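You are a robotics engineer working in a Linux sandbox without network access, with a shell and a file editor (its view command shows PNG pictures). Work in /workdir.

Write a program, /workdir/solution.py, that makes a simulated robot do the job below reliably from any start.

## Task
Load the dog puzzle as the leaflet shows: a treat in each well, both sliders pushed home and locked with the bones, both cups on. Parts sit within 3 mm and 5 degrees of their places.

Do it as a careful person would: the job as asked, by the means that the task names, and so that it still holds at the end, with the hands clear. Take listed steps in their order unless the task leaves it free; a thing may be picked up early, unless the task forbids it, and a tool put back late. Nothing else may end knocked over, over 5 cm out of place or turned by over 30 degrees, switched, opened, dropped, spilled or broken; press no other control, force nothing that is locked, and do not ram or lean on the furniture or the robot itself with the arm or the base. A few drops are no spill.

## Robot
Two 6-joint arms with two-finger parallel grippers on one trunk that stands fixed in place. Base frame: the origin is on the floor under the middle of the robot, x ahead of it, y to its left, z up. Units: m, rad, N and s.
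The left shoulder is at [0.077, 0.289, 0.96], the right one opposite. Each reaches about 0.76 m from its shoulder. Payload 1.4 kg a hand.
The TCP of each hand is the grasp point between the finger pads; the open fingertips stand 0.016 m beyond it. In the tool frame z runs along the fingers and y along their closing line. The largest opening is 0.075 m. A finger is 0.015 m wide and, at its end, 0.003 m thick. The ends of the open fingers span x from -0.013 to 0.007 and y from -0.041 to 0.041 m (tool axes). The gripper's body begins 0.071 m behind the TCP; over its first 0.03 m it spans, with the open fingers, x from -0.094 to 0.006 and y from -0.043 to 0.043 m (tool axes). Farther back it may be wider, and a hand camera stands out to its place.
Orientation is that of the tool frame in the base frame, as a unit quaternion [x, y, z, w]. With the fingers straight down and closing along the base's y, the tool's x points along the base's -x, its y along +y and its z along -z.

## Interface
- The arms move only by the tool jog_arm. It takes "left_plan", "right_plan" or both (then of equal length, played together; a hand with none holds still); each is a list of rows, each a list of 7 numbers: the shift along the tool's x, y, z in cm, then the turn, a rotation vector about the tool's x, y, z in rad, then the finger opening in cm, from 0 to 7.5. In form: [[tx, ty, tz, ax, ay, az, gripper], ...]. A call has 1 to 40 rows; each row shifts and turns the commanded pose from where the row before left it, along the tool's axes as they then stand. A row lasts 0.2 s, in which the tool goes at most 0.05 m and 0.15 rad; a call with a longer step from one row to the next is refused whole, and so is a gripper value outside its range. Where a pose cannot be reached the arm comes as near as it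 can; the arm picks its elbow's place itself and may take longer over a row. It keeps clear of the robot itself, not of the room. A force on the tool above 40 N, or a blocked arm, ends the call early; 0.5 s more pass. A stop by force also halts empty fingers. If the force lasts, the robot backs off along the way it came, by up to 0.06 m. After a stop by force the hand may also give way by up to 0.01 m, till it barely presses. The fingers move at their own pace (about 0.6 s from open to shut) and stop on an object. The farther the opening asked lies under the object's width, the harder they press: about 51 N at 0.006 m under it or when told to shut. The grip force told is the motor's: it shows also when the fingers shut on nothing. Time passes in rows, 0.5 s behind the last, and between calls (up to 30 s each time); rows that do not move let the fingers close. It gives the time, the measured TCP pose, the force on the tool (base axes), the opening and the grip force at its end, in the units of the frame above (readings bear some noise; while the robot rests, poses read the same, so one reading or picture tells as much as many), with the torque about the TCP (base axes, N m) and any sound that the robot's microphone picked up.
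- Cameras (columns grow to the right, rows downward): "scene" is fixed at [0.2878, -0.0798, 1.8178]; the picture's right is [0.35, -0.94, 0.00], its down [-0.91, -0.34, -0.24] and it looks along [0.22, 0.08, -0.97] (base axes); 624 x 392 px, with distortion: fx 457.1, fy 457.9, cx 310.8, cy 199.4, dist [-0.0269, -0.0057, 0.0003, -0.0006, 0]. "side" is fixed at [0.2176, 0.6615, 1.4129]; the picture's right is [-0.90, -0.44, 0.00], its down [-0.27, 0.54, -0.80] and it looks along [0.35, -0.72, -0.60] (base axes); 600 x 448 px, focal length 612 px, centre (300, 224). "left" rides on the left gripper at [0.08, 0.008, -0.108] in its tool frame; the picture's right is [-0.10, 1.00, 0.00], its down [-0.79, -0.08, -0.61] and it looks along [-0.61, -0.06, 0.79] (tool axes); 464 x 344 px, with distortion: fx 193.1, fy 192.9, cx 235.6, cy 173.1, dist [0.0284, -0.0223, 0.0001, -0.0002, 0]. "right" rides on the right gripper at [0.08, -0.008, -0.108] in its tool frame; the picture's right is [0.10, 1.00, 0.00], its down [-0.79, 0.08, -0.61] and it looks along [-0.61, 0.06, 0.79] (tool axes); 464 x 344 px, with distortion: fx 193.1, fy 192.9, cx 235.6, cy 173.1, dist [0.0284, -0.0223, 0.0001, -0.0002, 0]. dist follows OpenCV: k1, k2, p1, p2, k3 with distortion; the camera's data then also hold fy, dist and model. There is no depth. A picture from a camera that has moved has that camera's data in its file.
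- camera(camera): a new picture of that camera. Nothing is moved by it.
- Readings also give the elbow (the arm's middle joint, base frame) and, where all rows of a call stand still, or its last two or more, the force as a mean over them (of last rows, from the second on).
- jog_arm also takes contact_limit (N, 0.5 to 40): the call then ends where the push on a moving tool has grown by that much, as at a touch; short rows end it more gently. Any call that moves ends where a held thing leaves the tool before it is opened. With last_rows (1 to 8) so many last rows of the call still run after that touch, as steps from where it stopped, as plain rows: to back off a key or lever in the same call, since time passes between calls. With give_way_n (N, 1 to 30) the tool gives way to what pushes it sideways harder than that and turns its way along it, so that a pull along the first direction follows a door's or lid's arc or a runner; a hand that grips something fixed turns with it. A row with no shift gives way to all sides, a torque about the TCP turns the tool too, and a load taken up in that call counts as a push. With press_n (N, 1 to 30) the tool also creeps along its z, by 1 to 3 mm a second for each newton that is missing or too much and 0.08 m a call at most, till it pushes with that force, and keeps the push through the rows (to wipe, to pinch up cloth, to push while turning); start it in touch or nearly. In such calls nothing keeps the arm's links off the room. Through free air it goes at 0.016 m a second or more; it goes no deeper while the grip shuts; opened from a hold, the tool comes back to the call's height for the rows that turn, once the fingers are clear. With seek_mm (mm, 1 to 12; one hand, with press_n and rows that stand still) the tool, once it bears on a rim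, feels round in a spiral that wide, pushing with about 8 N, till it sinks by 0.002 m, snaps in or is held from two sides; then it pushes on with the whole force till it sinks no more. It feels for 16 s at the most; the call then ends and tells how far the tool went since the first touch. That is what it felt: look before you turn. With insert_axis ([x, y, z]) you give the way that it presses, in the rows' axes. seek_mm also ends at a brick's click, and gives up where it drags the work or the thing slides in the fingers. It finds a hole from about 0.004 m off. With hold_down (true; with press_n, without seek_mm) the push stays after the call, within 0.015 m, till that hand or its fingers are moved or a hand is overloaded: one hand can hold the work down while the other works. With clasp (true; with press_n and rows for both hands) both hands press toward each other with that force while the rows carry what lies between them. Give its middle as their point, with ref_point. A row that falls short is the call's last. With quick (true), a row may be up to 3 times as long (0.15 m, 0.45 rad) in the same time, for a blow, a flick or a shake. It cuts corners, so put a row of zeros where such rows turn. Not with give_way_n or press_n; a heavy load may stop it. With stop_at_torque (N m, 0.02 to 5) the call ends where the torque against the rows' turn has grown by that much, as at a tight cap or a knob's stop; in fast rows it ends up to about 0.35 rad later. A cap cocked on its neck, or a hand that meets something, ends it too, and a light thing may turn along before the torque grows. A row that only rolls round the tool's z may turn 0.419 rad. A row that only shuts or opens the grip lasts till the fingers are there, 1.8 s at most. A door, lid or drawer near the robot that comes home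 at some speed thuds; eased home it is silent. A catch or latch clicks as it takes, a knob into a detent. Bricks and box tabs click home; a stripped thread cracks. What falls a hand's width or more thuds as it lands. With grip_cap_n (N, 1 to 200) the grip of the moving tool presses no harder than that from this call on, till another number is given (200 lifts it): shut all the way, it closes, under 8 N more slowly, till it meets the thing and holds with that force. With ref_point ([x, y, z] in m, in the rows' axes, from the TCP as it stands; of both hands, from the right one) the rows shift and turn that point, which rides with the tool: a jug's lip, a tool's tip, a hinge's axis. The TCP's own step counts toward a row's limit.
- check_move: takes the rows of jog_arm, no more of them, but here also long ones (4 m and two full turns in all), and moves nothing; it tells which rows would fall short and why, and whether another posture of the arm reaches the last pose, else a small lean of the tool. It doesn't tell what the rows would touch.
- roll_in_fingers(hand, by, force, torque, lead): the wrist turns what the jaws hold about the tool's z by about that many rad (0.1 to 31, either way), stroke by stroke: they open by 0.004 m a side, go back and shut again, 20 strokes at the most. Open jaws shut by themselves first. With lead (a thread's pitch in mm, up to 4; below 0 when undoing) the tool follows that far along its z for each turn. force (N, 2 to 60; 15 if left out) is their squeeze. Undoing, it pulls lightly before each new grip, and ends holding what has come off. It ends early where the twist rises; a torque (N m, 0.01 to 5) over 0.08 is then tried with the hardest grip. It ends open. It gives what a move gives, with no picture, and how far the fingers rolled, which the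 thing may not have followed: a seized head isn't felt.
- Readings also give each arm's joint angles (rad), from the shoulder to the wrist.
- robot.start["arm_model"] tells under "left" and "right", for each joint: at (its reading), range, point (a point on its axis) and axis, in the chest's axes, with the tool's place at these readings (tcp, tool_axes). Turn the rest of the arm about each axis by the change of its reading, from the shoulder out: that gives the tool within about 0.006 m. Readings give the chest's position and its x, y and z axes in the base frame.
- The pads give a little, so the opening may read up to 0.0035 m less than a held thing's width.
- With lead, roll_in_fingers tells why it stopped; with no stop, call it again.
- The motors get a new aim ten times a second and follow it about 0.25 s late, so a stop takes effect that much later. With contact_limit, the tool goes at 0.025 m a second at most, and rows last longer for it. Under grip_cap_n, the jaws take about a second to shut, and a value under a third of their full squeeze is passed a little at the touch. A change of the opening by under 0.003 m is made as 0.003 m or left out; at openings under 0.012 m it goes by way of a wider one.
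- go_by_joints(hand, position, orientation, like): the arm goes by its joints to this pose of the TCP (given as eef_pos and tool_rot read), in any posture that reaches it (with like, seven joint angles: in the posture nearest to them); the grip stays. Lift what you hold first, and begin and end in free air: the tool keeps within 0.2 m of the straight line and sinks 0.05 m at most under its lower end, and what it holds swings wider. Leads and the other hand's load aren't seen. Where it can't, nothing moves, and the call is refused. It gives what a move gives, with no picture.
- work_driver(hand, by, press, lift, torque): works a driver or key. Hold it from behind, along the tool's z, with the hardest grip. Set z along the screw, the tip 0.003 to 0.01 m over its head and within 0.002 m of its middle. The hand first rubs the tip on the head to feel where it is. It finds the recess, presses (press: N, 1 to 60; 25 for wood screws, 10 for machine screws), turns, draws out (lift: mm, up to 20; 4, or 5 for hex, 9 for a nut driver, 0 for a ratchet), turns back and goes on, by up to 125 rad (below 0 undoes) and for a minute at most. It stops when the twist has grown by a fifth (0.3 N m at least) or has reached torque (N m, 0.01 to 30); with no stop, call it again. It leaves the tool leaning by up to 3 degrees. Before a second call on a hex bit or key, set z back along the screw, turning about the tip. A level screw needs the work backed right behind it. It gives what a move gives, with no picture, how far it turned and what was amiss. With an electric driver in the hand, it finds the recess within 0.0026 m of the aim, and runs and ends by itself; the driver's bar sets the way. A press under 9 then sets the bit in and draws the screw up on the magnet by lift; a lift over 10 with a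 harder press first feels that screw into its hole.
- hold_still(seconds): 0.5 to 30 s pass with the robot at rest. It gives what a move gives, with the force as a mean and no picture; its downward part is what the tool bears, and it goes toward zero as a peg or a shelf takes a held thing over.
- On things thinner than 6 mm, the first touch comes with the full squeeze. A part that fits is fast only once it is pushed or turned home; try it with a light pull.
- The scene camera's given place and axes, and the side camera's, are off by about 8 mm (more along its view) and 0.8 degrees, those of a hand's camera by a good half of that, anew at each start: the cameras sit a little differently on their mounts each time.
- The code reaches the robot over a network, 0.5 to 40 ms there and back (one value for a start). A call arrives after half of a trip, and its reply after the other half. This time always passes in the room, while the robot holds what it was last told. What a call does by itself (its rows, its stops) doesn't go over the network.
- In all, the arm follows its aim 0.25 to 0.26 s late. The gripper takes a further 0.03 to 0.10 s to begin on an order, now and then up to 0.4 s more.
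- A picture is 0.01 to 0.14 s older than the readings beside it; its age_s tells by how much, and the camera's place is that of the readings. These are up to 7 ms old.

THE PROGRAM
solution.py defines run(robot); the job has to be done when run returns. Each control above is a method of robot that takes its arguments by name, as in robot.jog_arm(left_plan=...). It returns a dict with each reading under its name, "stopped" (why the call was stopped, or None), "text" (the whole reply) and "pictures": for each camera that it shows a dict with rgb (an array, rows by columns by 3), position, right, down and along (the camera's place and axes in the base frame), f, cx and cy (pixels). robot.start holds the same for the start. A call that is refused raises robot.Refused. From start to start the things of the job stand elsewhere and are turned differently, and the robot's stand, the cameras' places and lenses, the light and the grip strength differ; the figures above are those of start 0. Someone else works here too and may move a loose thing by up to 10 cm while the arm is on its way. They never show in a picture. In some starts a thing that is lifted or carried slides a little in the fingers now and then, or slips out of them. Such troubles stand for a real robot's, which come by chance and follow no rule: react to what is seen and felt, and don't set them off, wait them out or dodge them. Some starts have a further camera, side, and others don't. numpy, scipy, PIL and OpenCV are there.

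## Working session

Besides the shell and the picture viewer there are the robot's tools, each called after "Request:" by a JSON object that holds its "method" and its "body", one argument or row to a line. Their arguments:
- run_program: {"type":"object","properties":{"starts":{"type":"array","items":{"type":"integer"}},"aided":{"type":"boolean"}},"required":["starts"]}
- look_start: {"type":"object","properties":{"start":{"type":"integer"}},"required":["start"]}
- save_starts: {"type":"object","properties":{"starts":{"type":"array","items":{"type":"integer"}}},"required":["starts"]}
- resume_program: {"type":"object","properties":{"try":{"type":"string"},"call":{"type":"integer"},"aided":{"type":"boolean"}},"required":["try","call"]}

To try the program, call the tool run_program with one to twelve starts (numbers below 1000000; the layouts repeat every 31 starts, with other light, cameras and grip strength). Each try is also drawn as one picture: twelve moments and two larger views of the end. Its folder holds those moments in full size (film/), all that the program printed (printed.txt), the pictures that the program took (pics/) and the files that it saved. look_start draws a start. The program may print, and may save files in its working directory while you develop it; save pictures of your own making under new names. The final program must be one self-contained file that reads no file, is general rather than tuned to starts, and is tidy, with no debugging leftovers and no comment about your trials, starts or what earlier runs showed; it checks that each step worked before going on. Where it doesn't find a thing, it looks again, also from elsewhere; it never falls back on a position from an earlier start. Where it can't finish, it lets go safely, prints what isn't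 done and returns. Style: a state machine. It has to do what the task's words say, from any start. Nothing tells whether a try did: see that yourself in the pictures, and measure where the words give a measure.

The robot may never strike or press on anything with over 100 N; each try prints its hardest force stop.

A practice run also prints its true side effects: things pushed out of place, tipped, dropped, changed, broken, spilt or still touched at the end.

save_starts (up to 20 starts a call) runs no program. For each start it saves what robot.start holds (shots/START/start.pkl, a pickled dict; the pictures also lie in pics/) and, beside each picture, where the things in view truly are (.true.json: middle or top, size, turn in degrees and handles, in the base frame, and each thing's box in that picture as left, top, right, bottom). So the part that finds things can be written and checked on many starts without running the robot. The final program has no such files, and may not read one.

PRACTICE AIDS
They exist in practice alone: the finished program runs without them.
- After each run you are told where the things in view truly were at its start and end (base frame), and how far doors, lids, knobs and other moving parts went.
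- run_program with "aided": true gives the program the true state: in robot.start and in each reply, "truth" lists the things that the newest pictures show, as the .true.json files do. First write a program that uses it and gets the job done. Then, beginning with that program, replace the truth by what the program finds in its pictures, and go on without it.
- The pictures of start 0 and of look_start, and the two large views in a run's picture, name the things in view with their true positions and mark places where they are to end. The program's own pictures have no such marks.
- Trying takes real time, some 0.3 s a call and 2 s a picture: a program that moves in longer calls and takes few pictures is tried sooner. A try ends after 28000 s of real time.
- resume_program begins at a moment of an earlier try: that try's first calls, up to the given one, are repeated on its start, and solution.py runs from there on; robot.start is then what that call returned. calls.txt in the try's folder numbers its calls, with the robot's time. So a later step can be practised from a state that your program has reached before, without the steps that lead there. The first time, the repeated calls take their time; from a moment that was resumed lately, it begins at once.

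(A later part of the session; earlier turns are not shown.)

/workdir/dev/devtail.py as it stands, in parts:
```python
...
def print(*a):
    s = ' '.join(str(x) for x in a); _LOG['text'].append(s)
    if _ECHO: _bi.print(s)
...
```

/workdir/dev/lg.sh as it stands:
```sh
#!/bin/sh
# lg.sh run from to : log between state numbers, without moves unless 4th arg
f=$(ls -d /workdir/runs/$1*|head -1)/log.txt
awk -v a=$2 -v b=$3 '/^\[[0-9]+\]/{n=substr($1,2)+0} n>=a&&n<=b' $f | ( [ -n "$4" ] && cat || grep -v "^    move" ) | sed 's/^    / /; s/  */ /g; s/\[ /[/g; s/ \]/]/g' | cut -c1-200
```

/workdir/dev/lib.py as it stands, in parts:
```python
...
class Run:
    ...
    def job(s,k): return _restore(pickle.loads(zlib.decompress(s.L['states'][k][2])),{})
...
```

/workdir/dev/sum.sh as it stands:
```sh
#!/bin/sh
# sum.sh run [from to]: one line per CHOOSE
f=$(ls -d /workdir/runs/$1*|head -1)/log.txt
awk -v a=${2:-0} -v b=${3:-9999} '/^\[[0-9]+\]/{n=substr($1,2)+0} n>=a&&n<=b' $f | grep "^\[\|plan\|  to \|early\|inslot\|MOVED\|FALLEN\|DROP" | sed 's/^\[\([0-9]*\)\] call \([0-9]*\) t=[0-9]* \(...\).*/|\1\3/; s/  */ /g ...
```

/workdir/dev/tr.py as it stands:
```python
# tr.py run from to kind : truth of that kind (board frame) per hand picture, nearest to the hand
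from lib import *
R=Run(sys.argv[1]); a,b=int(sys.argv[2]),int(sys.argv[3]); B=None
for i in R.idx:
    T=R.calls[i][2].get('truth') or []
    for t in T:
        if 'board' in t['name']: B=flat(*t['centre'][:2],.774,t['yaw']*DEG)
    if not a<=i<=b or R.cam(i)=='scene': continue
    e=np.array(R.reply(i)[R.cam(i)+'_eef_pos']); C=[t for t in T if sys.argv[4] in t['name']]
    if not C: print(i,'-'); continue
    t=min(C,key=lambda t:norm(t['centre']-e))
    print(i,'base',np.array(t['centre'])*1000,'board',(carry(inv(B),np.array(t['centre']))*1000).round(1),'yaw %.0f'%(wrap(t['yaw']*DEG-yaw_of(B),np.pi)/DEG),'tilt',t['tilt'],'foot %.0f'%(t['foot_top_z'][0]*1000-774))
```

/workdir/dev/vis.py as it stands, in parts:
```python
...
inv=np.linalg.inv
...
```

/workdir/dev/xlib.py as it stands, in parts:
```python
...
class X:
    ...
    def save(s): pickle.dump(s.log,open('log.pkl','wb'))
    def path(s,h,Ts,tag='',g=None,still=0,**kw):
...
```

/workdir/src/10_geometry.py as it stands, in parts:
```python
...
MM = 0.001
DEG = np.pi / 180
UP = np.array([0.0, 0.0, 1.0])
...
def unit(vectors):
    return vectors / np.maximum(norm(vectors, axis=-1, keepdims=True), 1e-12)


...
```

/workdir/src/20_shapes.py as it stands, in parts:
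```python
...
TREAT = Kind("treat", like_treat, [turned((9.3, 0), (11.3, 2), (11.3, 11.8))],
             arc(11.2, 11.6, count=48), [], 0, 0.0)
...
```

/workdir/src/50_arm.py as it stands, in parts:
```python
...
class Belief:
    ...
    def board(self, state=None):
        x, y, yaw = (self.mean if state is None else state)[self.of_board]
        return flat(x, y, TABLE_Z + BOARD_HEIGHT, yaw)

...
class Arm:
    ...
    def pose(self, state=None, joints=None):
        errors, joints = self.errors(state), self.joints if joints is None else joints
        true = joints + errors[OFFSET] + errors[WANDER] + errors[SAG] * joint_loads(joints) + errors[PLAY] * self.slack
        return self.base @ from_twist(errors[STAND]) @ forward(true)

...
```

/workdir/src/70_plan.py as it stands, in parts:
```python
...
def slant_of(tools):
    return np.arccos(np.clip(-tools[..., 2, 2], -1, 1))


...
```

Request:
{"method": "run_program", "body": {
  "starts": [0,20,26,45,48,49,51,57,62,50,43,53],
  "aided": true
}}

```text
start 0: the program ran to its end; ended at 1290 s after 637 calls; force stops 0; side effects: none; picture: runs/020_start0/film.png
truly, at the start (base frame, m): dog puzzle board middle [0.526, 0.186, 0.757], turned -93.0 degrees; liver treat middle [0.487, -0.042, 0.75], turned 102.0 degrees; liver treat middle [0.489, -0.114, 0.75], turned 125.0 degrees; liver treat middle [0.481, -0.156, 0.75], turned -90.0 degrees; liver treat middle [0.428, -0.023, 0.746], turned 163.0 degrees; puzzle slider middle [0.549, -0.062, 0.757], turned -90.0 degrees; puzzle cup middle [0.621, -0.07, 0.766], turned -90.0 degrees; locking bone middle [0.537, -0.13, 0.765], turned -90.0 degrees; puzzle slider middle [0.549, -0.198, 0.757], turned -90.0 degrees; puzzle cup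 middle [0.721, -0.206, 0.762], turned -168.0 degrees; locking bone middle [0.682, -0.132, 0.761], turned -96.0 degrees; puzzle parts tray middle [0.555, -0.13, 0.746], turned -90.0 degrees
truly, at the end (base frame, m): dog puzzle board middle [0.526, 0.186, 0.757], turned -93.0 degrees; liver treat middle [0.482, 0.274, 0.766], turned 150.0 degrees; liver treat middle [0.57, 0.07, 0.755], turned -172.0 degrees; liver treat middle [0.581, 0.295, 0.755], turned -32.0 degrees; liver treat middle [0.474, 0.1, 0.766], turned 140.0 degrees; puzzle slider middle [0.565, 0.07, 0.777], turned -93.0 degrees; puzzle cup middle [0.474, 0.101, 0.79], turned -63.0 degrees; locking bone middle [0.575, 0.257, 0.77], turned 87.0 degrees; puzzle slider middle [0.578, 0.296, 0.777], turned 87.0 degrees; puzzle cup middle [0.483, 0.275, 0.79], turned -80.0 degrees; locking bone middle [0.568, 0.11, 0.77], turned 87.0 degrees; small yellow t-shirt middle [0.612, 0.541, 0.774], its own corners (two of the hem, then the upper outer ends) [[0.612, 0.472, 0.742], [0.612, 0.529, 0.741], [0.706, 0.57, 0.741], [0.53, 0.482, 0.745]], the middle of its top edge [0.617, 0.632, 0.741], 21% lying open
The puzzle is loaded.
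END truth BAD t2 t1 t3! t4! s0/0 s1/0 b1/0 b0/0 c1/0 c1/0
END cpu 60s clock 1290.3 calls 637 pics 172

start 20: the program ran to its end; ended at 869 s after 440 calls; force stops 2, the hardest at 40 N; side effects: none; picture: runs/020_start20/film.png
truly, at the start (base frame, m): dog puzzle board middle [0.484, 0.184, 0.757], turned -77.0 degrees; liver treat middle [0.481, -0.052, 0.75], turned -90.0 degrees; liver treat middle [0.481, -0.104, 0.75], turned -90.0 degrees; liver treat middle [0.481, -0.156, 0.75], turned -90.0 degrees; liver treat middle [0.484, -0.235, 0.75], turned 175.0 degrees; puzzle slider middle [0.55, -0.041, 0.757], turned -120.0 degrees; puzzle cup middle [0.621, -0.07, 0.766], turned -90.0 degrees; locking bone middle [0.537, -0.13, 0.765], turned -90.0 degrees; puzzle slider middle [0.549, -0.198, 0.757], turned -90.0 degrees; puzzle cup middle [0.724, -0.202, 0.762], turned 94.0 degrees; locking bone middle [0.61, -0.13, 0.765], turned -90.0 degrees; puzzle parts tray middle [0.555, -0.13, 0.746], turned -90.0 degrees
truly, at the end (base frame, m): dog puzzle board middle [0.479, 0.293, 0.757], turned -100.0 degrees; liver treat middle [0.446, 0.387, 0.766], turned -79.0 degrees; liver treat middle [0.418, 0.214, 0.766], turned -89.0 degrees; liver treat middle [0.542, 0.395, 0.755], turned -40.0 degrees; liver treat middle [0.503, 0.176, 0.755], turned -54.0 degrees; puzzle slider middle [0.544, 0.397, 0.777], turned -100.0 degrees; puzzle cup middle [0.446, 0.388, 0.79], turned -67.0 degrees; locking bone middle [0.512, 0.214, 0.77], turned -100.0 degrees; puzzle slider middle [0.506, 0.174, 0.777], turned -100.0 degrees; puzzle cup middle [0.416, 0.214, 0.79], turned 153.0 degrees; locking bone middle [0.537, 0.359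, 0.77], turned -100.0 degrees; small yellow t-shirt middle [0.612, 0.541, 0.774], its own corners (two of the hem, then the upper outer ends) [[0.612, 0.472, 0.742], [0.612, 0.529, 0.741], [0.706, 0.57, 0.741], [0.53, 0.482, 0.745]], the middle of its top edge [0.617, 0.632, 0.741], 21% lying open
ng is under the hand
carry ended early: stopped in row 8 (right hand): the force on the tool passed its limit at 40 N (the readings are from after the stop); the commanded pose is now the measured one
carry ended early: stopped in row 7 (right hand): the force on the tool passed its limit at 40 N (the readings are from after the stop); the commanded pose is now the measured one
The puzzle is loaded.
END truth OK t1 t2 t2 t2 s1/0 s1/0 b2/0 b1/0 c1/0 c1/0
END cpu 54s clock 869.0 calls 440 pics 129

start 26: the program ran to its end; ended at 1119 s after 556 calls; force stops 0; side effects: none; picture: runs/020_start26/film.png
truly, at the start (base frame, m): dog puzzle board middle [0.494, 0.083, 0.757], turned -101.0 degrees; liver treat middle [0.462, -0.162, 0.75], turned -40.0 degrees; liver treat middle [0.481, -0.204, 0.75], turned -90.0 degrees; liver treat middle [0.481, -0.256, 0.75], turned -90.0 degrees; liver treat middle [0.392, -0.137, 0.746], turned 102.0 degrees; puzzle slider middle [0.549, -0.162, 0.757], turned -90.0 degrees; puzzle cup middle [0.621, -0.17, 0.766], turned -90.0 degrees; locking bone middle [0.537, -0.23, 0.765], turned -90.0 degrees; puzzle slider middle [0.549, -0.298, 0.757], turned -90.0 degrees; puzzle cup middle [0.641, -0.313, 0.766], turned 136.0 degrees; locking bone middle [0.729, -0.28, 0.761], turned -55.0 degrees; puzzle parts tray middle [0.555, -0.23, 0.746], turned -90.0 degrees
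truly, at the end (base frame, m): dog puzzle board middle [0.494, 0.083, 0.757], turned -101.0 degrees; liver treat middle [0.463, 0.178, 0.766], turned 29.0 degrees; liver treat middle [0.43, 0.006, 0.766], turned -21.0 degrees; liver treat middle [0.519, -0.035, 0.755], turned -70.0 degrees; liver treat middle [0.558, 0.183, 0.755], turned 176.0 degrees; puzzle slider middle [0.519, -0.036, 0.777], turned -101.0 degrees; puzzle cup middle [0.43, 0.006, 0.79], turned -61.0 degrees; locking bone middle [0.526, 0.002, 0.77], turned -101.0 degrees; puzzle slider middle [0.56, 0.185, 0.777], turned -101.0 degrees; puzzle cup middle [0.462, 0.178, 0.79], turned -125.0 degrees; locking bone middle [0.553, 0.147, 0.77], turned 79.0 degrees; small yellow t-shirt middle [0.612, 0.441, 0.774], its own corners (two of the hem, then the upper outer ends) [[0.612, 0.372, 0.742], [0.612, 0.429, 0.741], [0.706, 0.47, 0.741], [0.53, 0.382, 0.745]], the middle of its top edge [0.617, 0.532, 0.741], 21% lying open; puzzle parts tray middle [0.555, -0.23, 0.746], turned -90.0 degrees
grasp ended early: the slider is not between the fingers
insert ended early: the slot is not under the bone
The puzzle is loaded.
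END truth OK t0 t1 t1 t3 s1/0 s1/0 b1/0 b1/0 c2/0 c0/0
END cpu 64s clock 1119.0 calls 556 pics 162

start 45: the program ran to its end; ended at 1120 s after 548 calls; force stops 0; side effects: none; picture: runs/020_start45/film.png
truly, at the start (base frame, m): dog puzzle board middle [0.54, 0.135, 0.757], turned -90.0 degrees; liver treat middle [0.456, -0.115, 0.75], turned 76.0 degrees; liver treat middle [0.481, -0.154, 0.75], turned -90.0 degrees; liver treat middle [0.481, -0.206, 0.75], turned -90.0 degrees; liver treat middle [0.398, -0.185, 0.746], turned -49.0 degrees; puzzle slider middle [0.549, -0.112, 0.757], turned -90.0 degrees; puzzle cup middle [0.621, -0.12, 0.766], turned -90.0 degrees; locking bone middle [0.537, -0.18, 0.765], turned -90.0 degrees; puzzle slider middle [0.549, -0.248, 0.757], turned -90.0 degrees; puzzle cup middle [0.621, -0.24, 0.766], turned -90.0 degrees; locking bone middle [0.726, -0.245, 0.761], turned 75.0 degrees; puzzle parts tray middle [0.555, -0.18, 0.746], turned -90.0 degrees
truly, at the end (base frame, m): dog puzzle board middle [0.54, 0.135, 0.757], turned -90.0 degrees; liver treat middle [0.587, 0.248, 0.755], turned 146.0 degrees; liver treat middle [0.493, 0.047, 0.766], turned -42.0 degrees; liver treat middle [0.491, 0.223, 0.766], turned -20.0 degrees; liver treat middle [0.586, 0.023, 0.755], turned 8.0 degrees; puzzle slider middle [0.586, 0.022, 0.777], turned -90.0 degrees; puzzle cup middle [0.491, 0.222, 0.79], turned -55.0 degrees; locking bone middle [0.586, 0.208, 0.77], turned 90.0 degrees; puzzle slider middle [0.587, 0.248, 0.777], turned 90.0 degrees; puzzle cup middle [0.493, 0.046, 0.79], turned -50.0 degrees; locking bone middle [0.586, 0.061, 0.77], turned -90.0 degrees; small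 yellow t-shirt middle [0.612, 0.491, 0.774], its own corners (two of the hem, then the upper outer ends) [[0.612, 0.422, 0.742], [0.612, 0.479, 0.741], [0.706, 0.52, 0.741], [0.53, 0.432, 0.745]], the middle of its top edge [0.617, 0.582, 0.741], 21% lying open; puzzle parts tray middle [0.555, -0.18, 0.746], turned -90.0 degrees
grasp ended early: the cup is not between the fingers
The puzzle is loaded.
END truth OK t1 t1 t1 t0 s1/0 s0/0 b1/0 b1/0 c1/0 c2/0
END cpu 68s clock 1119.5 calls 548 pics 156

start 48: the program ran to its end; ended at 818 s after 420 calls; force stops 0; side effects: none; picture: runs/020_start48/film.png
truly, at the start (base frame, m): dog puzzle board middle [0.474, 0.285, 0.757], turned 123.0 degrees; liver treat middle [0.423, 0.033, 0.75], turned -89.0 degrees; liver treat middle [0.431, -0.004, 0.75], turned -90.0 degrees; liver treat middle [0.448, -0.047, 0.75], turned 9.0 degrees; liver treat middle [0.325, -0.065, 0.746], turned -132.0 degrees; puzzle slider middle [0.499, 0.047, 0.757], turned 82.0 degrees; puzzle cup middle [0.571, 0.03, 0.766], turned -90.0 degrees; locking bone middle [0.487, -0.03, 0.765], turned -90.0 degrees; puzzle slider middle [0.499, -0.098, 0.757], turned -90.0 degrees; puzzle cup middle [0.579, -0.115, 0.766], turned -117.0 degrees; locking bone middle [0.67, -0.059, 0.761], turned -120.0 degrees; puzzle parts tray middle [0.505, -0.03, 0.746], turned -90.0 degrees; dog puzzle leaflet middle [0.763, 0.209, 0.873], turned -91.0 degrees
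truly, at the end (base frame, m): dog puzzle board middle [0.474, 0.285, 0.757], turned 123.0 degrees; liver treat middle [0.374, 0.355, 0.755], turned -86.0 degrees; liver treat middle [0.466, 0.385, 0.766], turned 12.0 degrees; liver treat middle [0.563, 0.238, 0.766], turned -9.0 degrees; liver treat middle [0.495, 0.166, 0.755], turned -129.0 degrees; puzzle slider middle [0.375, 0.356, 0.777], turned 123.0 degrees; puzzle cup middle [0.563, 0.236, 0.79], turned -67.0 degrees; locking bone middle [0.475, 0.199, 0.77], turned -57.0 degrees; puzzle slider middle [0.496, 0.165, 0.777], turned -57.0 degrees; puzzle cup middle [0.467, 0.384, 0.79], turned -23.0 degrees; locking bone middle [0.395, 0.322, 0.77], turned -57.0 degrees; small yellow t-shirt middle [0.562, 0.641, 0.774], its own corners (two of the hem, then the upper outer ends) [[0.562, 0.572, 0.742], [0.562, 0.629, 0.741], [0.656, 0.67, 0.741], [0.48, 0.582, 0.745]], the middle of its top edge [0.567, 0.732, 0.741], 21% lying open
grasp ended early: the bone is not between the fingers
The puzzle is loaded.
END truth OK t1 t1 t1 t1 s1/0 s2/0 b1/0 b1/0 c2/0 c1/0
END cpu 62s clock 817.5 calls 420 pics 125

start 49: the program ran to its end; ended at 773 s after 412 calls; force stops 0; side effects: none; picture: runs/020_start49/film.png
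truly, at the start (base frame, m): dog puzzle board middle [0.484, 0.289, 0.757], turned -96.0 degrees; liver treat middle [0.406, 0.039, 0.75], turned -84.0 degrees; liver treat middle [0.431, -0.004, 0.75], turned -90.0 degrees; liver treat middle [0.413, -0.065, 0.75], turned 154.0 degrees; liver treat middle [0.336, -0.083, 0.746], turned -164.0 degrees; puzzle slider middle [0.499, 0.038, 0.757], turned -90.0 degrees; puzzle cup middle [0.669, -0.093, 0.762], turned -123.0 degrees; locking bone middle [0.487, -0.03, 0.765], turned -90.0 degrees; puzzle slider middle [0.499, -0.098, 0.757], turned -90.0 degrees; puzzle cup middle [0.571, -0.09, 0.766], turned -90.0 degrees; locking bone middle [0.635, 0.008, 0.761], turned -44.0 degrees; puzzle parts tray middle [0.505, -0.03, 0.746], turned -90.0 degrees
truly, at the end (base frame, m): dog puzzle board middle [0.484, 0.289, 0.757], turned -96.0 degrees; liver treat middle [0.542, 0.396, 0.755], turned -69.0 degrees; liver treat middle [0.519, 0.173, 0.755], turned -85.0 degrees; liver treat middle [0.428, 0.207, 0.766], turned 138.0 degrees; liver treat middle [0.446, 0.381, 0.766], turned -159.0 degrees; puzzle slider middle [0.519, 0.172, 0.777], turned -96.0 degrees; puzzle cup middle [0.428, 0.205, 0.79], turned -57.0 degrees; locking bone middle [0.523, 0.211, 0.77], turned -96.0 degrees; puzzle slider middle [0.542, 0.397, 0.777], turned 84.0 degrees; puzzle cup middle [0.447, 0.381, 0.79], turned 4.0 degrees; locking bone middle [0.537, 0.358, 0.77], turned 87.0 degrees; small yellow t-shirt middle [0.562, 0.641, 0.774], its own corners (two of the hem, then the upper outer ends) [[0.562, 0.572, 0.742], [0.562, 0.629, 0.741], [0.656, 0.67, 0.741], [0.48, 0.582, 0.745]], the middle of its top edge [0.567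, 0.732, 0.741], 21% lying open
The puzzle is loaded.
END truth OK t1 t1 t1 t1 s1/0 s1/0 b1/3 b1/0 c2/0 c2/0
END cpu 46s clock 772.8 calls 412 pics 126

start 51: the program ran to its end; ended at 972 s after 465 calls; force stops 0; side effects: none; picture: runs/020_start51/film.png
truly, at the start (base frame, m): dog puzzle board middle [0.484, 0.184, 0.757], turned -77.0 degrees; liver treat middle [0.481, -0.052, 0.75], turned -90.0 degrees; liver treat middle [0.481, -0.104, 0.75], turned -90.0 degrees; liver treat middle [0.481, -0.156, 0.75], turned -90.0 degrees; liver treat middle [0.484, -0.235, 0.75], turned 175.0 degrees; puzzle slider middle [0.55, -0.041, 0.757], turned -120.0 degrees; puzzle cup middle [0.621, -0.07, 0.766], turned -90.0 degrees; locking bone middle [0.537, -0.13, 0.765], turned -90.0 degrees; puzzle slider middle [0.549, -0.198, 0.757], turned -90.0 degrees; puzzle cup middle [0.724, -0.202, 0.762], turned 94.0 degrees; locking bone middle [0.61, -0.13, 0.765], turned -90.0 degrees
truly, at the end (base frame, m): dog puzzle board middle [0.477, 0.299, 0.757], turned -100.0 degrees; liver treat middle [0.445, 0.393, 0.766], turned -79.0 degrees; liver treat middle [0.416, 0.22, 0.766], turned -90.0 degrees; liver treat middle [0.541, 0.399, 0.755], turned -30.0 degrees; liver treat middle [0.502, 0.18, 0.755], turned -101.0 degrees; puzzle slider middle [0.503, 0.179, 0.777], turned -100.0 degrees; puzzle cup middle [0.446, 0.392, 0.79], turned -91.0 degrees; locking bone middle [0.535, 0.362, 0.77], turned 80.0 degrees; puzzle slider middle [0.543, 0.402, 0.777], turned -100.0 degrees; puzzle cup middle [0.413, 0.22, 0.79], turned 152.0 degrees; locking bone middle [0.51, 0.218, 0.77], turned 80.0 degrees; small yellow t-shirt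 middle [0.612, 0.541, 0.774], its own corners (two of the hem, then the upper outer ends) [[0.612, 0.472, 0.742], [0.612, 0.529, 0.741], [0.706, 0.57, 0.741], [0.53, 0.482, 0.745]], the middle of its top edge [0.617, 0.632, 0.741], 21% lying open
set_down ended early: stopped in row 22 (right hand): the arm was blocked (hand on something outside); the commanded pose is now the measured one
lift ended early: the fingers are empty
The puzzle is loaded.
END truth OK t1 t2 t2 t1 s1/0 s1/0 b1/0 b1/0 c2/0 c2/0
END cpu 93s clock 972.0 calls 465 pics 146

start 57: the program ran to its end; ended at 938 s after 461 calls; force stops 0; side effects: none; picture: runs/020_start57/film.png
truly, at the start (base frame, m): dog puzzle board middle [0.494, 0.083, 0.757], turned -101.0 degrees; liver treat middle [0.462, -0.162, 0.75], turned -40.0 degrees; liver treat middle [0.481, -0.204, 0.75], turned -90.0 degrees; liver treat middle [0.481, -0.256, 0.75], turned -90.0 degrees; liver treat middle [0.392, -0.137, 0.746], turned 102.0 degrees; puzzle slider middle [0.549, -0.162, 0.757], turned -90.0 degrees; puzzle cup middle [0.621, -0.17, 0.766], turned -90.0 degrees; locking bone middle [0.537, -0.23, 0.765], turned -90.0 degrees; puzzle slider middle [0.549, -0.298, 0.757], turned -90.0 degrees; puzzle cup middle [0.641, -0.313, 0.766], turned 136.0 degrees; locking bone middle [0.729, -0.28, 0.761], turned -55.0 degrees; puzzle parts tray middle [0.555, -0.23, 0.746], turned -90.0 degrees
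truly, at the end (base frame, m): dog puzzle board middle [0.494, 0.083, 0.757], turned -101.0 degrees; liver treat middle [0.519, -0.035, 0.755], turned -32.0 degrees; liver treat middle [0.43, 0.005, 0.766], turned -21.0 degrees; liver treat middle [0.461, 0.177, 0.766], turned -70.0 degrees; puzzle slider middle [0.519, -0.035, 0.777], turned -101.0 degrees; puzzle cup middle [0.431, 0.004, 0.79], turned -62.0 degrees; locking bone middle [0.525, 0.002, 0.77], turned -101.0 degrees; puzzle slider middle [0.56, 0.185, 0.777], turned 79.0 degrees; puzzle cup middle [0.463, 0.177, 0.79], turned -165.0 degrees; locking bone middle [0.552, 0.147, 0.77], turned 79.0 degrees; small yellow t-shirt middle [0.612, 0.441, 0.774], its own corners (two of the hem, then the upper outer ends) [[0.612, 0.372, 0.742], [0.612, 0.429, 0.741], [0.706, 0.47, 0.741], [0.53, 0.382, 0.745]], the middle of its top edge [0.617, 0.532, 0.741], 21% lying open; puzzle parts tray middle [0.555, -0.23, 0.746], turned -90.0 degrees
grasp ended early: the treat is not between the fingers
The puzzle is loaded.
END truth OK t1 t3 t1 t1 s1/0 s2/0 b1/0 b0/0 c2/0 c2/0
END cpu 58s clock 937.7 calls 461 pics 131

start 62: the program ran to its end; ended at 961 s after 454 calls; force stops 0; side effects: none; picture: runs/020_start62/film.png
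truly, at the start (base frame, m): dog puzzle board middle [0.526, 0.186, 0.757], turned -93.0 degrees; liver treat middle [0.487, -0.042, 0.75], turned 102.0 degrees; liver treat middle [0.489, -0.114, 0.75], turned 125.0 degrees; liver treat middle [0.481, -0.156, 0.75], turned -90.0 degrees; liver treat middle [0.428, -0.023, 0.746], turned 163.0 degrees; puzzle slider middle [0.549, -0.062, 0.757], turned -90.0 degrees; puzzle cup middle [0.621, -0.07, 0.766], turned -90.0 degrees; locking bone middle [0.537, -0.13, 0.765], turned -90.0 degrees; puzzle slider middle [0.549, -0.198, 0.757], turned -90.0 degrees; puzzle cup middle [0.721, -0.206, 0.762], turned -168.0 degrees; locking bone middle [0.682, -0.132, 0.761], turned -96.0 degrees; puzzle parts tray middle [0.555, -0.13, 0.746], turned -90.0 degrees
truly, at the end (base frame, m): dog puzzle board middle [0.526, 0.186, 0.757], turned -93.0 degrees; liver treat middle [0.481, 0.275, 0.766], turned 158.0 degrees; liver treat middle [0.567, 0.07, 0.755], turned -169.0 degrees; liver treat middle [0.577, 0.295, 0.755], turned -24.0 degrees; liver treat middle [0.472, 0.1, 0.766], turned 149.0 degrees; puzzle slider middle [0.565, 0.07, 0.777], turned -93.0 degrees; puzzle cup middle [0.473, 0.101, 0.79], turned -63.0 degrees; locking bone middle [0.576, 0.257, 0.77], turned 87.0 degrees; puzzle slider middle [0.578, 0.296, 0.777], turned 87.0 degrees; puzzle cup middle [0.483, 0.276, 0.79], turned -80.0 degrees; locking bone middle [0.569, 0.11, 0.77], turned 87.0 degrees; small yellow t-shirt middle [0.612, 0.541, 0.774], its own corners (two of the hem, then the upper outer ends) [[0.612, 0.472, 0.742], [0.612, 0.529, 0.741], [0.706, 0.57, 0.741], [0.53, 0.482, 0.745]], the middle of its top edge [0.617, 0.632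, 0.741], 21% lying open
The puzzle is loaded.
END truth OK t2 t1 t1 t2 s0/0 s1/0 b0/0 b1/0 c1/0 c0/0
END cpu 60s clock 960.9 calls 454 pics 127

start 50: the program ran to its end; ended at 685 s after 253 calls; force stops 0; side effects: none; picture: runs/020_start50/film.png
truly, at the start (base frame, m): dog puzzle board middle [0.49, 0.185, 0.757], turned -90.0 degrees; liver treat middle [0.431, -0.052, 0.75], turned -90.0 degrees; liver treat middle [0.431, -0.104, 0.75], turned -90.0 degrees; liver treat middle [0.524, -0.134, 0.75], turned -6.0 degrees; liver treat middle [0.34, -0.178, 0.746], turned -174.0 degrees; puzzle slider middle [0.499, -0.062, 0.757], turned -90.0 degrees; puzzle cup middle [0.583, -0.061, 0.766], turned -10.0 degrees; locking bone middle [0.487, -0.13, 0.765], turned -90.0 degrees; puzzle slider middle [0.499, -0.198, 0.757], turned -90.0 degrees; puzzle cup middle [0.571, -0.19, 0.766], turned -90.0 degrees; locking bone middle [0.67, -0.195, 0.761], turned 52.0 degrees; puzzle parts tray middle [0.505, -0.13, 0.746], turned -90.0 degrees
truly, at the end (base frame, m): dog puzzle board middle [0.49, 0.185, 0.757], turned -90.0 degrees; liver treat middle [0.535, 0.297, 0.755], turned -50.0 degrees; liver treat middle [0.444, 0.098, 0.766], turned -69.0 degrees; liver treat middle [0.442, 0.273, 0.766], turned 93.0 degrees; liver treat middle [0.34, -0.178, 0.746], turned -174.0 degrees; puzzle slider middle [0.501, -0.061, 0.757], turned -90.0 degrees; puzzle cup middle [0.583, -0.061, 0.766], turned -10.0 degrees; locking bone middle [0.487, -0.13, 0.765], turned -90.0 degrees; puzzle slider middle [0.499, -0.198, 0.757], turned -90.0 degrees; puzzle cup middle [0.571, -0.19, 0.766], turned -90.0 degrees; locking bone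 middle [0.67, -0.195, 0.761], turned 52.0 degrees; small yellow t-shirt middle [0.562, 0.541, 0.774], its own corners (two of the hem, then the upper outer ends) [[0.562, 0.472, 0.742], [0.562, 0.529, 0.741], [0.656, 0.57, 0.741], [0.48, 0.482, 0.745]], the middle of its top edge [0.567, 0.632, 0.741], 21% lying open; puzzle parts tray middle [0.505, -0.13, 0.746], turned -90.0 degrees
grasp ended early: the fallen treat is not between the fingers
grasp ended early: the fallen treat is not between the fingers
grasp ended early: the fallen treat is not between the fingers
Not done: right treat in channel well, left slider, right slider, left bone, right bone, left cup, right cup
END truth BAD t1 t2 t0 s361/0!z-20t0 s138/0!z-20t0 b392/0!z-5t0 b246/0!z-5t0 c363/0!z-24t0 c212/0!z-24t0
END cpu 138s clock 685.2 calls 253 pics 81

start 43: the program ran to its end; ended at 1022 s after 528 calls; force stops 0; side effects: none; picture: runs/020_start43/film.png
truly, at the start (base frame, m): dog puzzle board middle [0.49, 0.185, 0.757], turned -90.0 degrees; liver treat middle [0.431, -0.052, 0.75], turned -90.0 degrees; liver treat middle [0.431, -0.104, 0.75], turned -90.0 degrees; liver treat middle [0.431, -0.156, 0.75], turned -90.0 degrees; liver treat middle [0.405, -0.224, 0.75], turned 44.0 degrees; puzzle slider middle [0.48, -0.036, 0.757], turned 95.0 degrees; puzzle cup middle [0.562, -0.067, 0.766], turned -2.0 degrees; locking bone middle [0.521, -0.131, 0.765], turned -130.0 degrees; puzzle slider middle [0.499, -0.198, 0.757], turned -90.0 degrees; puzzle cup middle [0.647, -0.153, 0.762], turned -37.0 degrees; locking bone middle [0.583, -0.195, 0.765], turned 96.0 degrees; puzzle parts tray middle [0.505, -0.13, 0.746], turned -90.0 degrees
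truly, at the end (base frame, m): dog puzzle board middle [0.49, 0.185, 0.757], turned -90.0 degrees; liver treat middle [0.536, 0.297, 0.755], turned -82.0 degrees; liver treat middle [0.442, 0.097, 0.766], turned -71.0 degrees; liver treat middle [0.442, 0.272, 0.766], turned 30.0 degrees; liver treat middle [0.536, 0.073, 0.755], turned 114.0 degrees; puzzle slider middle [0.537, 0.072, 0.777], turned 90.0 degrees; puzzle cup middle [0.443, 0.097, 0.79], turned 28.0 degrees; locking bone middle [0.536, 0.258, 0.77], turned 90.0 degrees; puzzle slider middle [0.536, 0.298, 0.777], turned 90.0 degrees; puzzle cup middle [0.442, 0.274, 0.79], turned 44.0 degrees; locking bone middle [0.536, 0.112, 0.77], turned -90.0 degrees; small yellow t-shirt middle [0.562, 0.541, 0.774], its own corners (two of the hem, then the upper outer ends) [[0.562, 0.472, 0.742], [0.562, 0.529, 0.741], [0.656, 0.57, 0.741], [0.48, 0.482, 0.745]], the middle of its top edge [0.567, 0.632, 0.741], 21% lying open; puzzle parts tray middle [0.505, -0.13, 0.746], turned -90.0 degrees
The puzzle is loaded.
END truth OK t0 t0 t1 t0 s0/0 s1/0 b1/0 b1/0 c1/0 c1/0
END cpu 53s clock 1021.8 calls 528 pics 150

start 53: the program ran to its end; ended at 1093 s after 552 calls; force stops 0; side effects: none; picture: runs/020_start53/film.png
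truly, at the start (base frame, m): dog puzzle board middle [0.385, 0.187, 0.757], turned 154.0 degrees; liver treat middle [0.431, -0.052, 0.75], turned -90.0 degrees; liver treat middle [0.449, -0.12, 0.75], turned 89.0 degrees; liver treat middle [0.409, -0.118, 0.75], turned 15.0 degrees; liver treat middle [0.372, -0.245, 0.746], turned -172.0 degrees; puzzle slider middle [0.499, -0.062, 0.757], turned -90.0 degrees; puzzle cup middle [0.571, -0.07, 0.766], turned -90.0 degrees; locking bone middle [0.487, -0.13, 0.765], turned -90.0 degrees; puzzle slider middle [0.499, -0.198, 0.757], turned -90.0 degrees; puzzle cup middle [0.588, -0.2, 0.766], turned -116.0 degrees; locking bone middle [0.663, -0.11, 0.761], turned 71.0 degrees; puzzle parts tray middle [0.505, -0.13, 0.746], turned -90.0 degrees
truly, at the end (base frame, m): dog puzzle board middle [0.385, 0.187, 0.757], turned 154.0 degrees; liver treat middle [0.328, 0.27, 0.766], turned -56.0 degrees; liver treat middle [0.467, 0.096, 0.755], turned 132.0 degrees; liver treat middle [0.264, 0.197, 0.755], turned 168.0 degrees; liver treat middle [0.486, 0.192, 0.766], turned -98.0 degrees; puzzle slider middle [0.264, 0.197, 0.777], turned -26.0 degrees; puzzle cup middle [0.485, 0.192, 0.79], turned -27.0 degrees; locking bone middle [0.431, 0.113, 0.77], turned -26.0 degrees; puzzle slider middle [0.466, 0.096, 0.777], turned -26.0 degrees; puzzle cup middle [0.328, 0.269, 0.79], turned -43.0 degrees; locking bone middle [0.299, 0.179, 0.77], turned 153.0 degrees; small yellow t-shirt middle [0.562, 0.541, 0.774], its own corners (two of the hem, then the upper outer ends) [[0.562, 0.472, 0.742], [0.562, 0.529, 0.741], [0.656, 0.57, 0.741], [0.48, 0.482, 0.745]], the middle of its top edge [0.567, 0.632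, 0.741], 21% lying open; puzzle parts tray middle [0.505, -0.13, 0.746], turned -90.0 degrees
The puzzle is loaded.
END truth OK t1 t1 t2 t2 s0/-0 s2/-0 b0/-0 b1/-1 c0/0 c1/0
END cpu 57s clock 1093.1 calls 552 pics 162
```

```bash
cd /workdir/dev; sh sum.sh 020_start50; grep "  board \[" ../runs/020_start50/log.txt | cut -c1-260 | head -4
```

```text
|0SUR|1CAL BOARD MOVED 3|2SUR
3CHO 3.3 L treat [429.6 -57.6] t14 y-40 w 23 |4APP 2.6 L treat [428.7 -57.8] t14 y-40 w 23 |5GRA LIF CAR to L treat in channel well|8INS REL
10CHO|11INS m0.92 [0 0 0 0.4 -1.1 0 ] True
12CHO 4.2 R treat [428.3 -110] t21 y30 w 23 |13APP 3.8 R treat [428.6 -109.8] t21 y30 w 23 |14GRA LIF CAR to R treat in cup well|17INS REL
19CHO|20INS m0.72 [0 0 0 -1.8 2.4 0 ] True|21CEN|22INS m0.78 [0 0 0 -2. 2.1 0 ] True|23CEN|24INS m0.80 [0 0 0 -1.8 1.7 0 ] True|25CEN|26INS m0.85 [0 0 0 -1.1 1.7 0 ] True|27CEN|28INS m0.78 [0 0 0 -0.8 1.5 0 ] True
29CHO 5.8 R treat [520.7 -141.1] t7 y-0 w 23 |30APP 5.2 R treat [522.5 -141.6] t7 y0 w 23 |31GRA LIF CAR to [340 0] SET REL
36CHO 2.5 L treat [339.5 0.9 740 ] t-0 y-50 w 23 |37APP 1.8 L treat [339.1 -1.9 740 ] t-0 y-50 w 23 |38GRA LIF CAR to L treat in cup well|41INS REL
43CHO|44INS m0.86 [0 0 0 -0.1 0.4 0 ] True
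45CHO 9.2 R treat [552.8 -513.6 740 ] t21 y-30 w 23 |46APP|47SUR
48CHO|49SEA FALLEN 4 [499.2 -63.4] y-70 m0.54
50CHO 6.3 R fallen treat [499.2 -63.4] t30 y110 w 23 |51APP FALLEN 4 [512.4 -65. 743.3] y-2 m0.32 17.2 R fallen treat [492.7 -61.2] t12 y10 w 16 |52APP 17.1 R fallen treat [502.8 -66.5] t12 y-10 w 27 |53GRAgrasp: the fallen treat is not between the fingers|54REC|55SUR
56CHO 13.5 R fallen treat [492.7 -61.2] t6 y100 w 27 |57APP 9.2 R fallen treat [498.3 -58.4] t42 y103 w 23 |58APP FALLEN 4 [485.3 -84.3] y6 m0.48 14.2 R fallen treat [514.4 -72.5] t18 y-5 w 23 |59APP 21.2 R fallen treat [501.3 -52.1] t30 y-20 w 16 |60APP 8.5 R fallen treat [497.6 -48.4] t42 y89 w 23 |61APP 22.3 R fallen treat [4
66CHO 26.4 R fallen treat [506.5 -68.2] t12 y76 w 27 |67APP FALLEN 4 [483.5 -61.2] y-6 m0.44|68SUR
69CHO 27.2 R fallen treat [498.9 -71.5] t12 y-2 w 27 ASIDE|70APP FALLEN 4 [501.9 -51.7] y-97 m0.65 29.8 R fallen treat [502.5 -70.7] t0 y-83 w 27 ASIDE|71APP FALLEN 4 [501.6 -72.3] y147 m0.51|72SUR
73CHO 28.5 L fallen treat [483.5 -61.2] t30 y-6 w 23 |74APP 31.2 L fallen treat [494.5 -54.1] t30 y-19 w 27 |75GRAgrasp: the fallen treat is not between the fingers|76REC|77SUR
78CHO 36.4 R fallen treat [508.5 -49.3] t18 y83 w 27 ASIDE|79APP 31.2 R fallen treat [509.6 -60.2] t-6 y-81 w 27 ASIDE|80APP FALLEN 4 [502.1 -71.5] y146 m0.74|81SUR
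82CHO 30.2 R fallen treat [499.5 -53.7] t42 y79 w 16 |83APP 21.7 R fallen treat [500.2 -57.5] t12 y74 w 16 |84FIN

    board [491.4 179.6] -90.2 tray [ 505. -135.] s(495,-203)0.95 s(497,-67)0.95 b(665,-202)0.81 b(484,-136)0.81 c(583,-69)0.63 c(570,-198)0.63 t(430,-58)0.77 t(430,-110)0.76 t(522,-141)0.74 t(553,-514)0.57
    board [492.6 178.7] -90.2 tray [ 505. -135.] s(495,-203)0.96 s(497,-67)0.94 b(665,-202)0.82 b(484,-136)0.79 c(583,-69)0.63 c(570,-198)0.62
    board [492.5 178.6] -90.2 tray [ 505. -135.] f(493,-61)0.80 f(497,-67)0.80 s(495,-205)0.95 b(665,-202)0.81 b(484,-136)0.78 c(583,-69)0.64 c(570,-198)0.62 t(337,-182)0.60
    board [491.4 179.7] -90.2 tray [ 505. -135.] f(507,-68)0.80 f(499,-72)0.80 f(497,-73)0.80 s(495,-203)0.95 b(665,-202)0.81 b(484,-136)0.79 c(583,-69)0.64 c(570,-197)0.63 t(337,-182)0.50
```

```bash
cd /workdir/dev; sh sum.sh 020_start0 0 75; grep -n "inslot.*treat" ../runs/020_start0/log.txt | cut -c1-150
```

```text
|0SUR|1CAL BOARD MOVED 11 BOARD MOVED 4|2SUR
3CHO 4.3 L treat [482.4 -41.6] t21 y-50 w 23 |4APP 3.6 L treat [480.6 -41.4] t21 y-50 w 23 |5GRA LIF CAR to [300 40] SET REL
10CHO 1.9 L treat [299.8 39.4 740 ] t-0 y-50 w 23 |11APP 1.6 L treat [297.5 40.3 740 ] t-0 y-50 w 23 |12GRA LIF CAR to [300 40] SET REL
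17CHO 1.6 L treat [301.8 41.9 740 ] t-0 y-50 w 23 |18APP 1.7 L treat [300 41.1 740 ] t-0 y-50 w 23 |19GRA LIF CAR to L treat in cup well|22INS REL
24CHO|25INS m0.80 [0 0 0 1.3 0.3 0 ] True
26CHO 4.5 L treat [422.1 -22.5 740 ] t7 y-0 w 23 |27APP 5.8 L treat [423.5 -22.5 740 ] t14 y-0 w 23 |28GRA LIF CAR to [300 40] SET REL
33CHO 1.9 L treat [298.2 38.5 740 ] t7 y-50 w 23 |34APP 2.0 L treat [298.2 39.2 740 ] t7 y-50 w 23 |35GRA LIF CAR to R treat in cup well|38INS REL
40CHO|41INS m0.59 [0 0 0 -0.6 2. 0 ] True|42CEN|43INS m0.64 [0 0 0 -0.2 1.7 0 ] True
44CHO 6.7 R treat [476. -156.8] t7 y30 w 23 |45APP 5.9 R treat [475.1 -156.5] t7 y30 w 23 |46GRA LIF CAR to [360 0] SET REL
51CHO 3.4 L treat [360.5 0.7 740 ] t14 y-40 w 23 |52APP 2.8 L treat [360 0.1 740 ] t14 y-40 w 23 |53GRA LIF CAR to L treat in channel well|56INS REL
58CHO|59INS m0.65 [0 0 0 -0.9 3.1 0 ] True|60CEN|61INS m0.57 [0 0 0 -1. 3.5 0 ] True|62CEN|63INS m0.54 [0 0 0 -0.4 3.1 0 ] True|64CEN|65INS m0.69 [0 0 0 -0.7 2.9 0 ] True|66CEN|67INS m0.56 [0 0 0 -0.1 2.8 0 ] True|68CEN|69INS m0.58 [0 0 0 0.2 2.8 0 ] True
70CHO 8.3 R treat [483.4 -114.7] t7 y-10 w 23 |71APP 7.5 R treat [482.9 -114.1] t7 y-10 w 23 |72GRA LIF CAR to [380 -100] SET

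125:    inslot left treat in cup well m0.80 [-0.  -0.   0.   1.3  0.3  0. ] seats True slant 18
196:    inslot right treat in cup well m0.59 [ 0.   0.  -0.  -0.6  2.  -0. ] seats True slant 5
208:    inslot right treat in cup well m0.64 [ 0.   0.   0.  -0.2  1.7 -0. ] seats True slant 5
281:    inslot left treat in channel well m0.65 [-0.  -0.   0.  -0.9  3.1 -0. ] seats True slant 5
293:    inslot left treat in channel well m0.57 [-0.  -0.   0.  -1.   3.5 -0. ] seats True slant 7
305:    inslot left treat in channel well m0.54 [-0.  -0.  -0.  -0.4  3.1 -0. ] seats True slant 6
317:    inslot left treat in channel well m0.69 [-0.  -0.   0.  -0.7  2.9 -0. ] seats True slant 6
329:    inslot left treat in channel well m0.56 [-0.  -0.   0.  -0.1  2.8 -0. ] seats True slant 6
341:    inslot left treat in channel well m0.58 [-0.  -0.   0.   0.2  2.8 -0. ] seats True slant 6
412:    inslot right treat in channel well m0.92 [-0.  -0.  -0.   0.8  2.  -0. ] seats True slant 5
424:    inslot right treat in channel well m0.67 [-0.   0.  -0.   0.8  2.1 -0. ] seats True slant 39
436:    inslot right treat in channel well m0.69 [-0.   0.  -0.   0.7  2.  -0. ] seats True slant 38
448:    inslot right treat in channel well m0.74 [-0.   0.  -0.   1.3  2.5 -0. ] seats True slant 38
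460:    inslot right treat in channel well m0.65 [-0.   0.   0.   1.2  3.6 -0. ] seats True slant 38
472:    inslot right treat in channel well m0.67 [-0.   0.   0.   1.2  3.5 -0. ] seats True slant 38
```

```bash
cd /workdir/dev; sh lg.sh 020_start0 55 63 m; python3 tr.py 020_start0 160 235 treat | head -24
```

```text
[55] call 168 t=330 CARRY
 move l to [569. 295.2 819.8] err [0.6 0.2 1.] 0.18deg F [-2.5, -0.1, 0.1] op 20.8
 pic 170 board 454 0.94 jump 0.11deg 0.8mm
 held 41 m0.51 n2 [0. 0.3 -0. 2.1 -0.3 0.7]
 to left treat in channel well
[56] call 171 t=338 INSERT
 move l to [570.9 295.3 783.1] err [0.1 0. 0.4] 0.32deg F [-1.1, 0.0, 0.0] op 20.8
 pic 172 board 342 0.90 jump 0.14deg 0.6mm
 held 39 m0.55 n6 [-0. -0.2 0. -0.2 0.3 -0.1] off [0. -0.1 -0. 1. -0.5 0.3]
[57] call 173 t=340 RELEASE
 grip 29.0 -> 28.8 F 0.0
 move l to [573. 296.7 822.7] err [-0.1 0.2 -0.8] 0.19deg F [0.4, 0.0, 0.1] op 28.8
[58] call 175 t=344 CHOOSE
[59] call 175 t=344 INSPECT
 move l to [557.5 249.9 823.8] err [-1.1 0.8 2.4] 0.42deg F [0.3, -0.3, -0.7] op 74.9
 pic 177 board 375 0.87 jump 0.14deg 0.6mm
 inslot left treat in channel well m0.65 [-0. -0. 0. -0.9 3.1 -0.] seats True slant 5
[60] call 178 t=350 CENTRE
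 move l to [571.5 296.2 819.6] err [0.8 0.3 -0.1] 0.51deg F [6.0, -0.9, 0.2] op 74.9
 pic 179 board 429 0.93 jump 0.12deg 0.5mm
 grip 0.0 -> 0.6 F 0.2
 move l to [571.5 296.2 781.2] err [0.5 -0.5 -0.2] 0.17deg F [0.1, 0.6, 0.3] op 0.6
 move l to [571.5 296.2 773.2] err [0.8 0.6 3.7] 0.13deg F [2.7, 0.6, 2.1] op 0.6
 move l to [567.2 295.2 773.2] err [4.8 0.5 3.6] 0.81deg F [0.9, 0.1, 0.6] op 0.6
 move l to [572. 295.7 822.7] err [1.1 -1. -1.4] 0.33deg F [0.9, 0.3, 0.5] op 0.6
[61] call 186 t=368 INSPECT
 move l to [553.1 254.1 823.8] err [1.5 1.1 -1.4] 0.08deg F [7.5, -2.0, -1.0] op 74.9
 pic 187 board 322 0.87 jump 0.12deg 0.7mm
 inslot left treat in channel well m0.57 [-0. -0. 0. -1. 3.5 -0.] seats True slant 7
[62] call 188 t=374 CENTRE
 move l to [571.9 296.3 819.6] err [0.2 0. -1.5] 0.63deg F [0.6, 0.3, 0.3] op 74.9
 pic 189 board 435 0.94 jump 0.16deg 0.3mm
 grip 0.0 -> 0.0 F 39.5
 move l to [571.9 296.3 781.2] err [1. 0. 1.4] 0.28deg F [-1.1, -0.5, 0.0] op 0.0
 move l to [571.9 296.3 773.2] err [1.4 -0.4 3.7] 0.30deg F [-1.7, 0.6, 0.7] op 0.0
 move l to [567.2 295.2 773.2] err [4.7 -0.2 3.8] 0.89deg F [1.6, 0.9, 0.7] op 0.0
 move l to [571.8 295. 822.6] err [-0.2 -0.8 -2.1] 0.33deg F [1.0, -0.2, 0.0] op 0.0
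[63] call 195 t=391 INSPECT
 move l to [553.5 254.2 823.8] err [0.7 0.6 -0.4] 0.45deg F [-0.1, 1.5, 0.3] op 74.6
 pic 196 board 323 0.87 jump 0.07deg 0.2mm
 inslot left treat in channel well m0.54 [-0. -0. -0. -0.4 3.1 -0.] seats True slant 6
163 base [365.  -1. 746.] board [ 195.2 -151.   -28. ] yaw 23 tilt 0 foot -34
167 base [366.  -1. 813.] board [ 195.1 -150.    39. ] yaw 23 tilt 0 foot 33
170 base [578. 294. 808.] board [-110.6   46.3   34. ] yaw 61 tilt 1 foot 27
172 base [580. 296. 770.] board [-112.7   48.2   -4. ] yaw 61 tilt 1 foot -10
177 base [580. 296. 755.] board [-112.7   48.2  -19. ] yaw 61 tilt 0 foot -25
179 base [580. 296. 755.] board [-112.7   48.2  -19. ] yaw 61 tilt 0 foot -25
187 base [580. 296. 755.] board [-112.7   48.2  -19. ] yaw 61 tilt 0 foot -25
189 base [580. 296. 755.] board [-112.7   48.2  -19. ] yaw 61 tilt 0 foot -25
196 base [580. 295. 755.] board [-111.7   48.2  -19. ] yaw 61 tilt 0 foot -25
198 base [580. 295. 755.] board [-111.7   48.2  -19. ] yaw 61 tilt 0 foot -25
205 base [580. 295. 755.] board [-111.7   48.2  -19. ] yaw 61 tilt 0 foot -25
207 base [580. 295. 755.] board [-111.7   48.2  -19. ] yaw 61 tilt 0 foot -25
214 base [581. 295. 755.] board [-111.7   49.2  -19. ] yaw 61 tilt 0 foot -25
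216 base [581. 295. 755.] board [-111.7   49.2  -19. ] yaw 61 tilt 0 foot -25
223 base [581. 295. 755.] board [-111.7   49.2  -19. ] yaw 61 tilt 0 foot -25
226 base [ 489. -114.  750.] board [301.5 -21.2 -24. ] yaw 38 tilt 0 foot -30
229 base [ 489. -114.  750.] board [301.5 -21.2 -24. ] yaw 38 tilt 0 foot -30
233 base [ 489. -114.  807.] board [301.5 -21.2  33. ] yaw 38 tilt 0 foot 27
```

```bash
cd /workdir/dev; cat > h1.py <<'E'
from lib import *
rows=[]
for d in sorted(glob.glob('/workdir/runs/01[4-9]_*')+glob.glob('/workdir/runs/02*')):
    if not os.path.exists(d+'/log.pkl'): continue
    R=Run(os.path.basename(d)); S=R.L['states']; N=[s[1] for s in S]
    for k in range(len(S)-4):
        if N[k:k+4]!=['insert','release','choose','inspect']: continue
        j=R.job(k+1)
        if j.slot.kind is not TREAT: continue
        g=max(i for i in range(k) if N[i]=='grasp'); h0=R.job(g+1).held; j2=R.job(k+4)
        sl=next(s for s in j2.world.slots if s.name==j.slot.name)
        if sl.part is None: continue
        T=inv(j.belief.board())@j.arm.pose(); v=unit(T[:3,1]*(1,1,0)); u=np.cross(v,UP)*np.sign(np.cross(v,UP)@T[:3,0]); M=np.array([u,v,UP])
        e=M@(sl.part-sl.home)[:3,3]; off=M@(T@j.held-sl.home)[:3,3]; off0=M@(T@h0-sl.home)[:3,3]
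        rows.append(np.r_[e[:2],off[:2],off0[:2],off[2]-off0[2]]/MM); rows[-1]=np.r_[rows[-1],slant_of(T)/DEG,'channel' in sl.name]
A=np.array(rows); np.save('h1.npy',A); print(len(A))
for name,m in (('chan',A[:,8]==1),('cup',A[:,8]==0)):
    B=A[m]; print(name,'e mean',B[:,:2].mean(0),'sd',B[:,:2].std(0),'>2:',(norm(B[:,:2],axis=1)>2).mean().round(2),'>2.6:',(norm(B[:,:2],axis=1)>2.6).mean().round(2),'off',B[:,2:4].mean(0),B[:,2:4].std(0),'e-off',(B[:,:2]-B[:,2:4]).mean(0),(B[:,:2]-B[:,2:4]).std(0),'e-off0',(B[:,:2]-B[:,4:6]).mean(0),(B[:,:2]-B[:,4:6]).std(0))
for ax in (0,1):
    X=np.c_[np.ones(len(A)),A[:,4+ax],A[:,2+ax]-A[:,4+ax],A[:,6],A[:,7]/20]; c=np.linalg.lstsq(X,A[:,ax],rcond=None)[0]; print(ax,c,(A[:,ax]-X@c).std(),'drift sd',X[:,2].mean(),X[:,2].std())
E
python3 h1.py; grep -h "CENTRE" ../runs/0{14,18,19,20}*/log.txt | wc -l
```

```text
141
chan e mean [-0.44 -0.01] sd [1.35 0.69] >2: 0.17 >2.6: 0.1 off [-0.06  0.03] [0.49 0.53] e-off [-0.38 -0.04] [1.27 0.45] e-off0 [-0.73  0.06] [1.06 0.44]
cup e mean [-0.14  0.05] sd [1.3  0.74] >2: 0.13 >2.6: 0.06 off [0.13 0.06] [0.46 0.49] e-off [-0.27 -0.  ] [1.19 0.49] e-off0 [-0.51  0.06] [0.93 0.49]
0 [-0.36  1.07  0.38 -0.21 -0.38] 0.9480174144353842 drift sd -0.29401407886025616 0.9163293122341799
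1 [ 0.05  1.09  0.49 -0.   -0.06] 0.45004801975198977 drift sd 0.08298050408751353 0.22003784357905623
57
```

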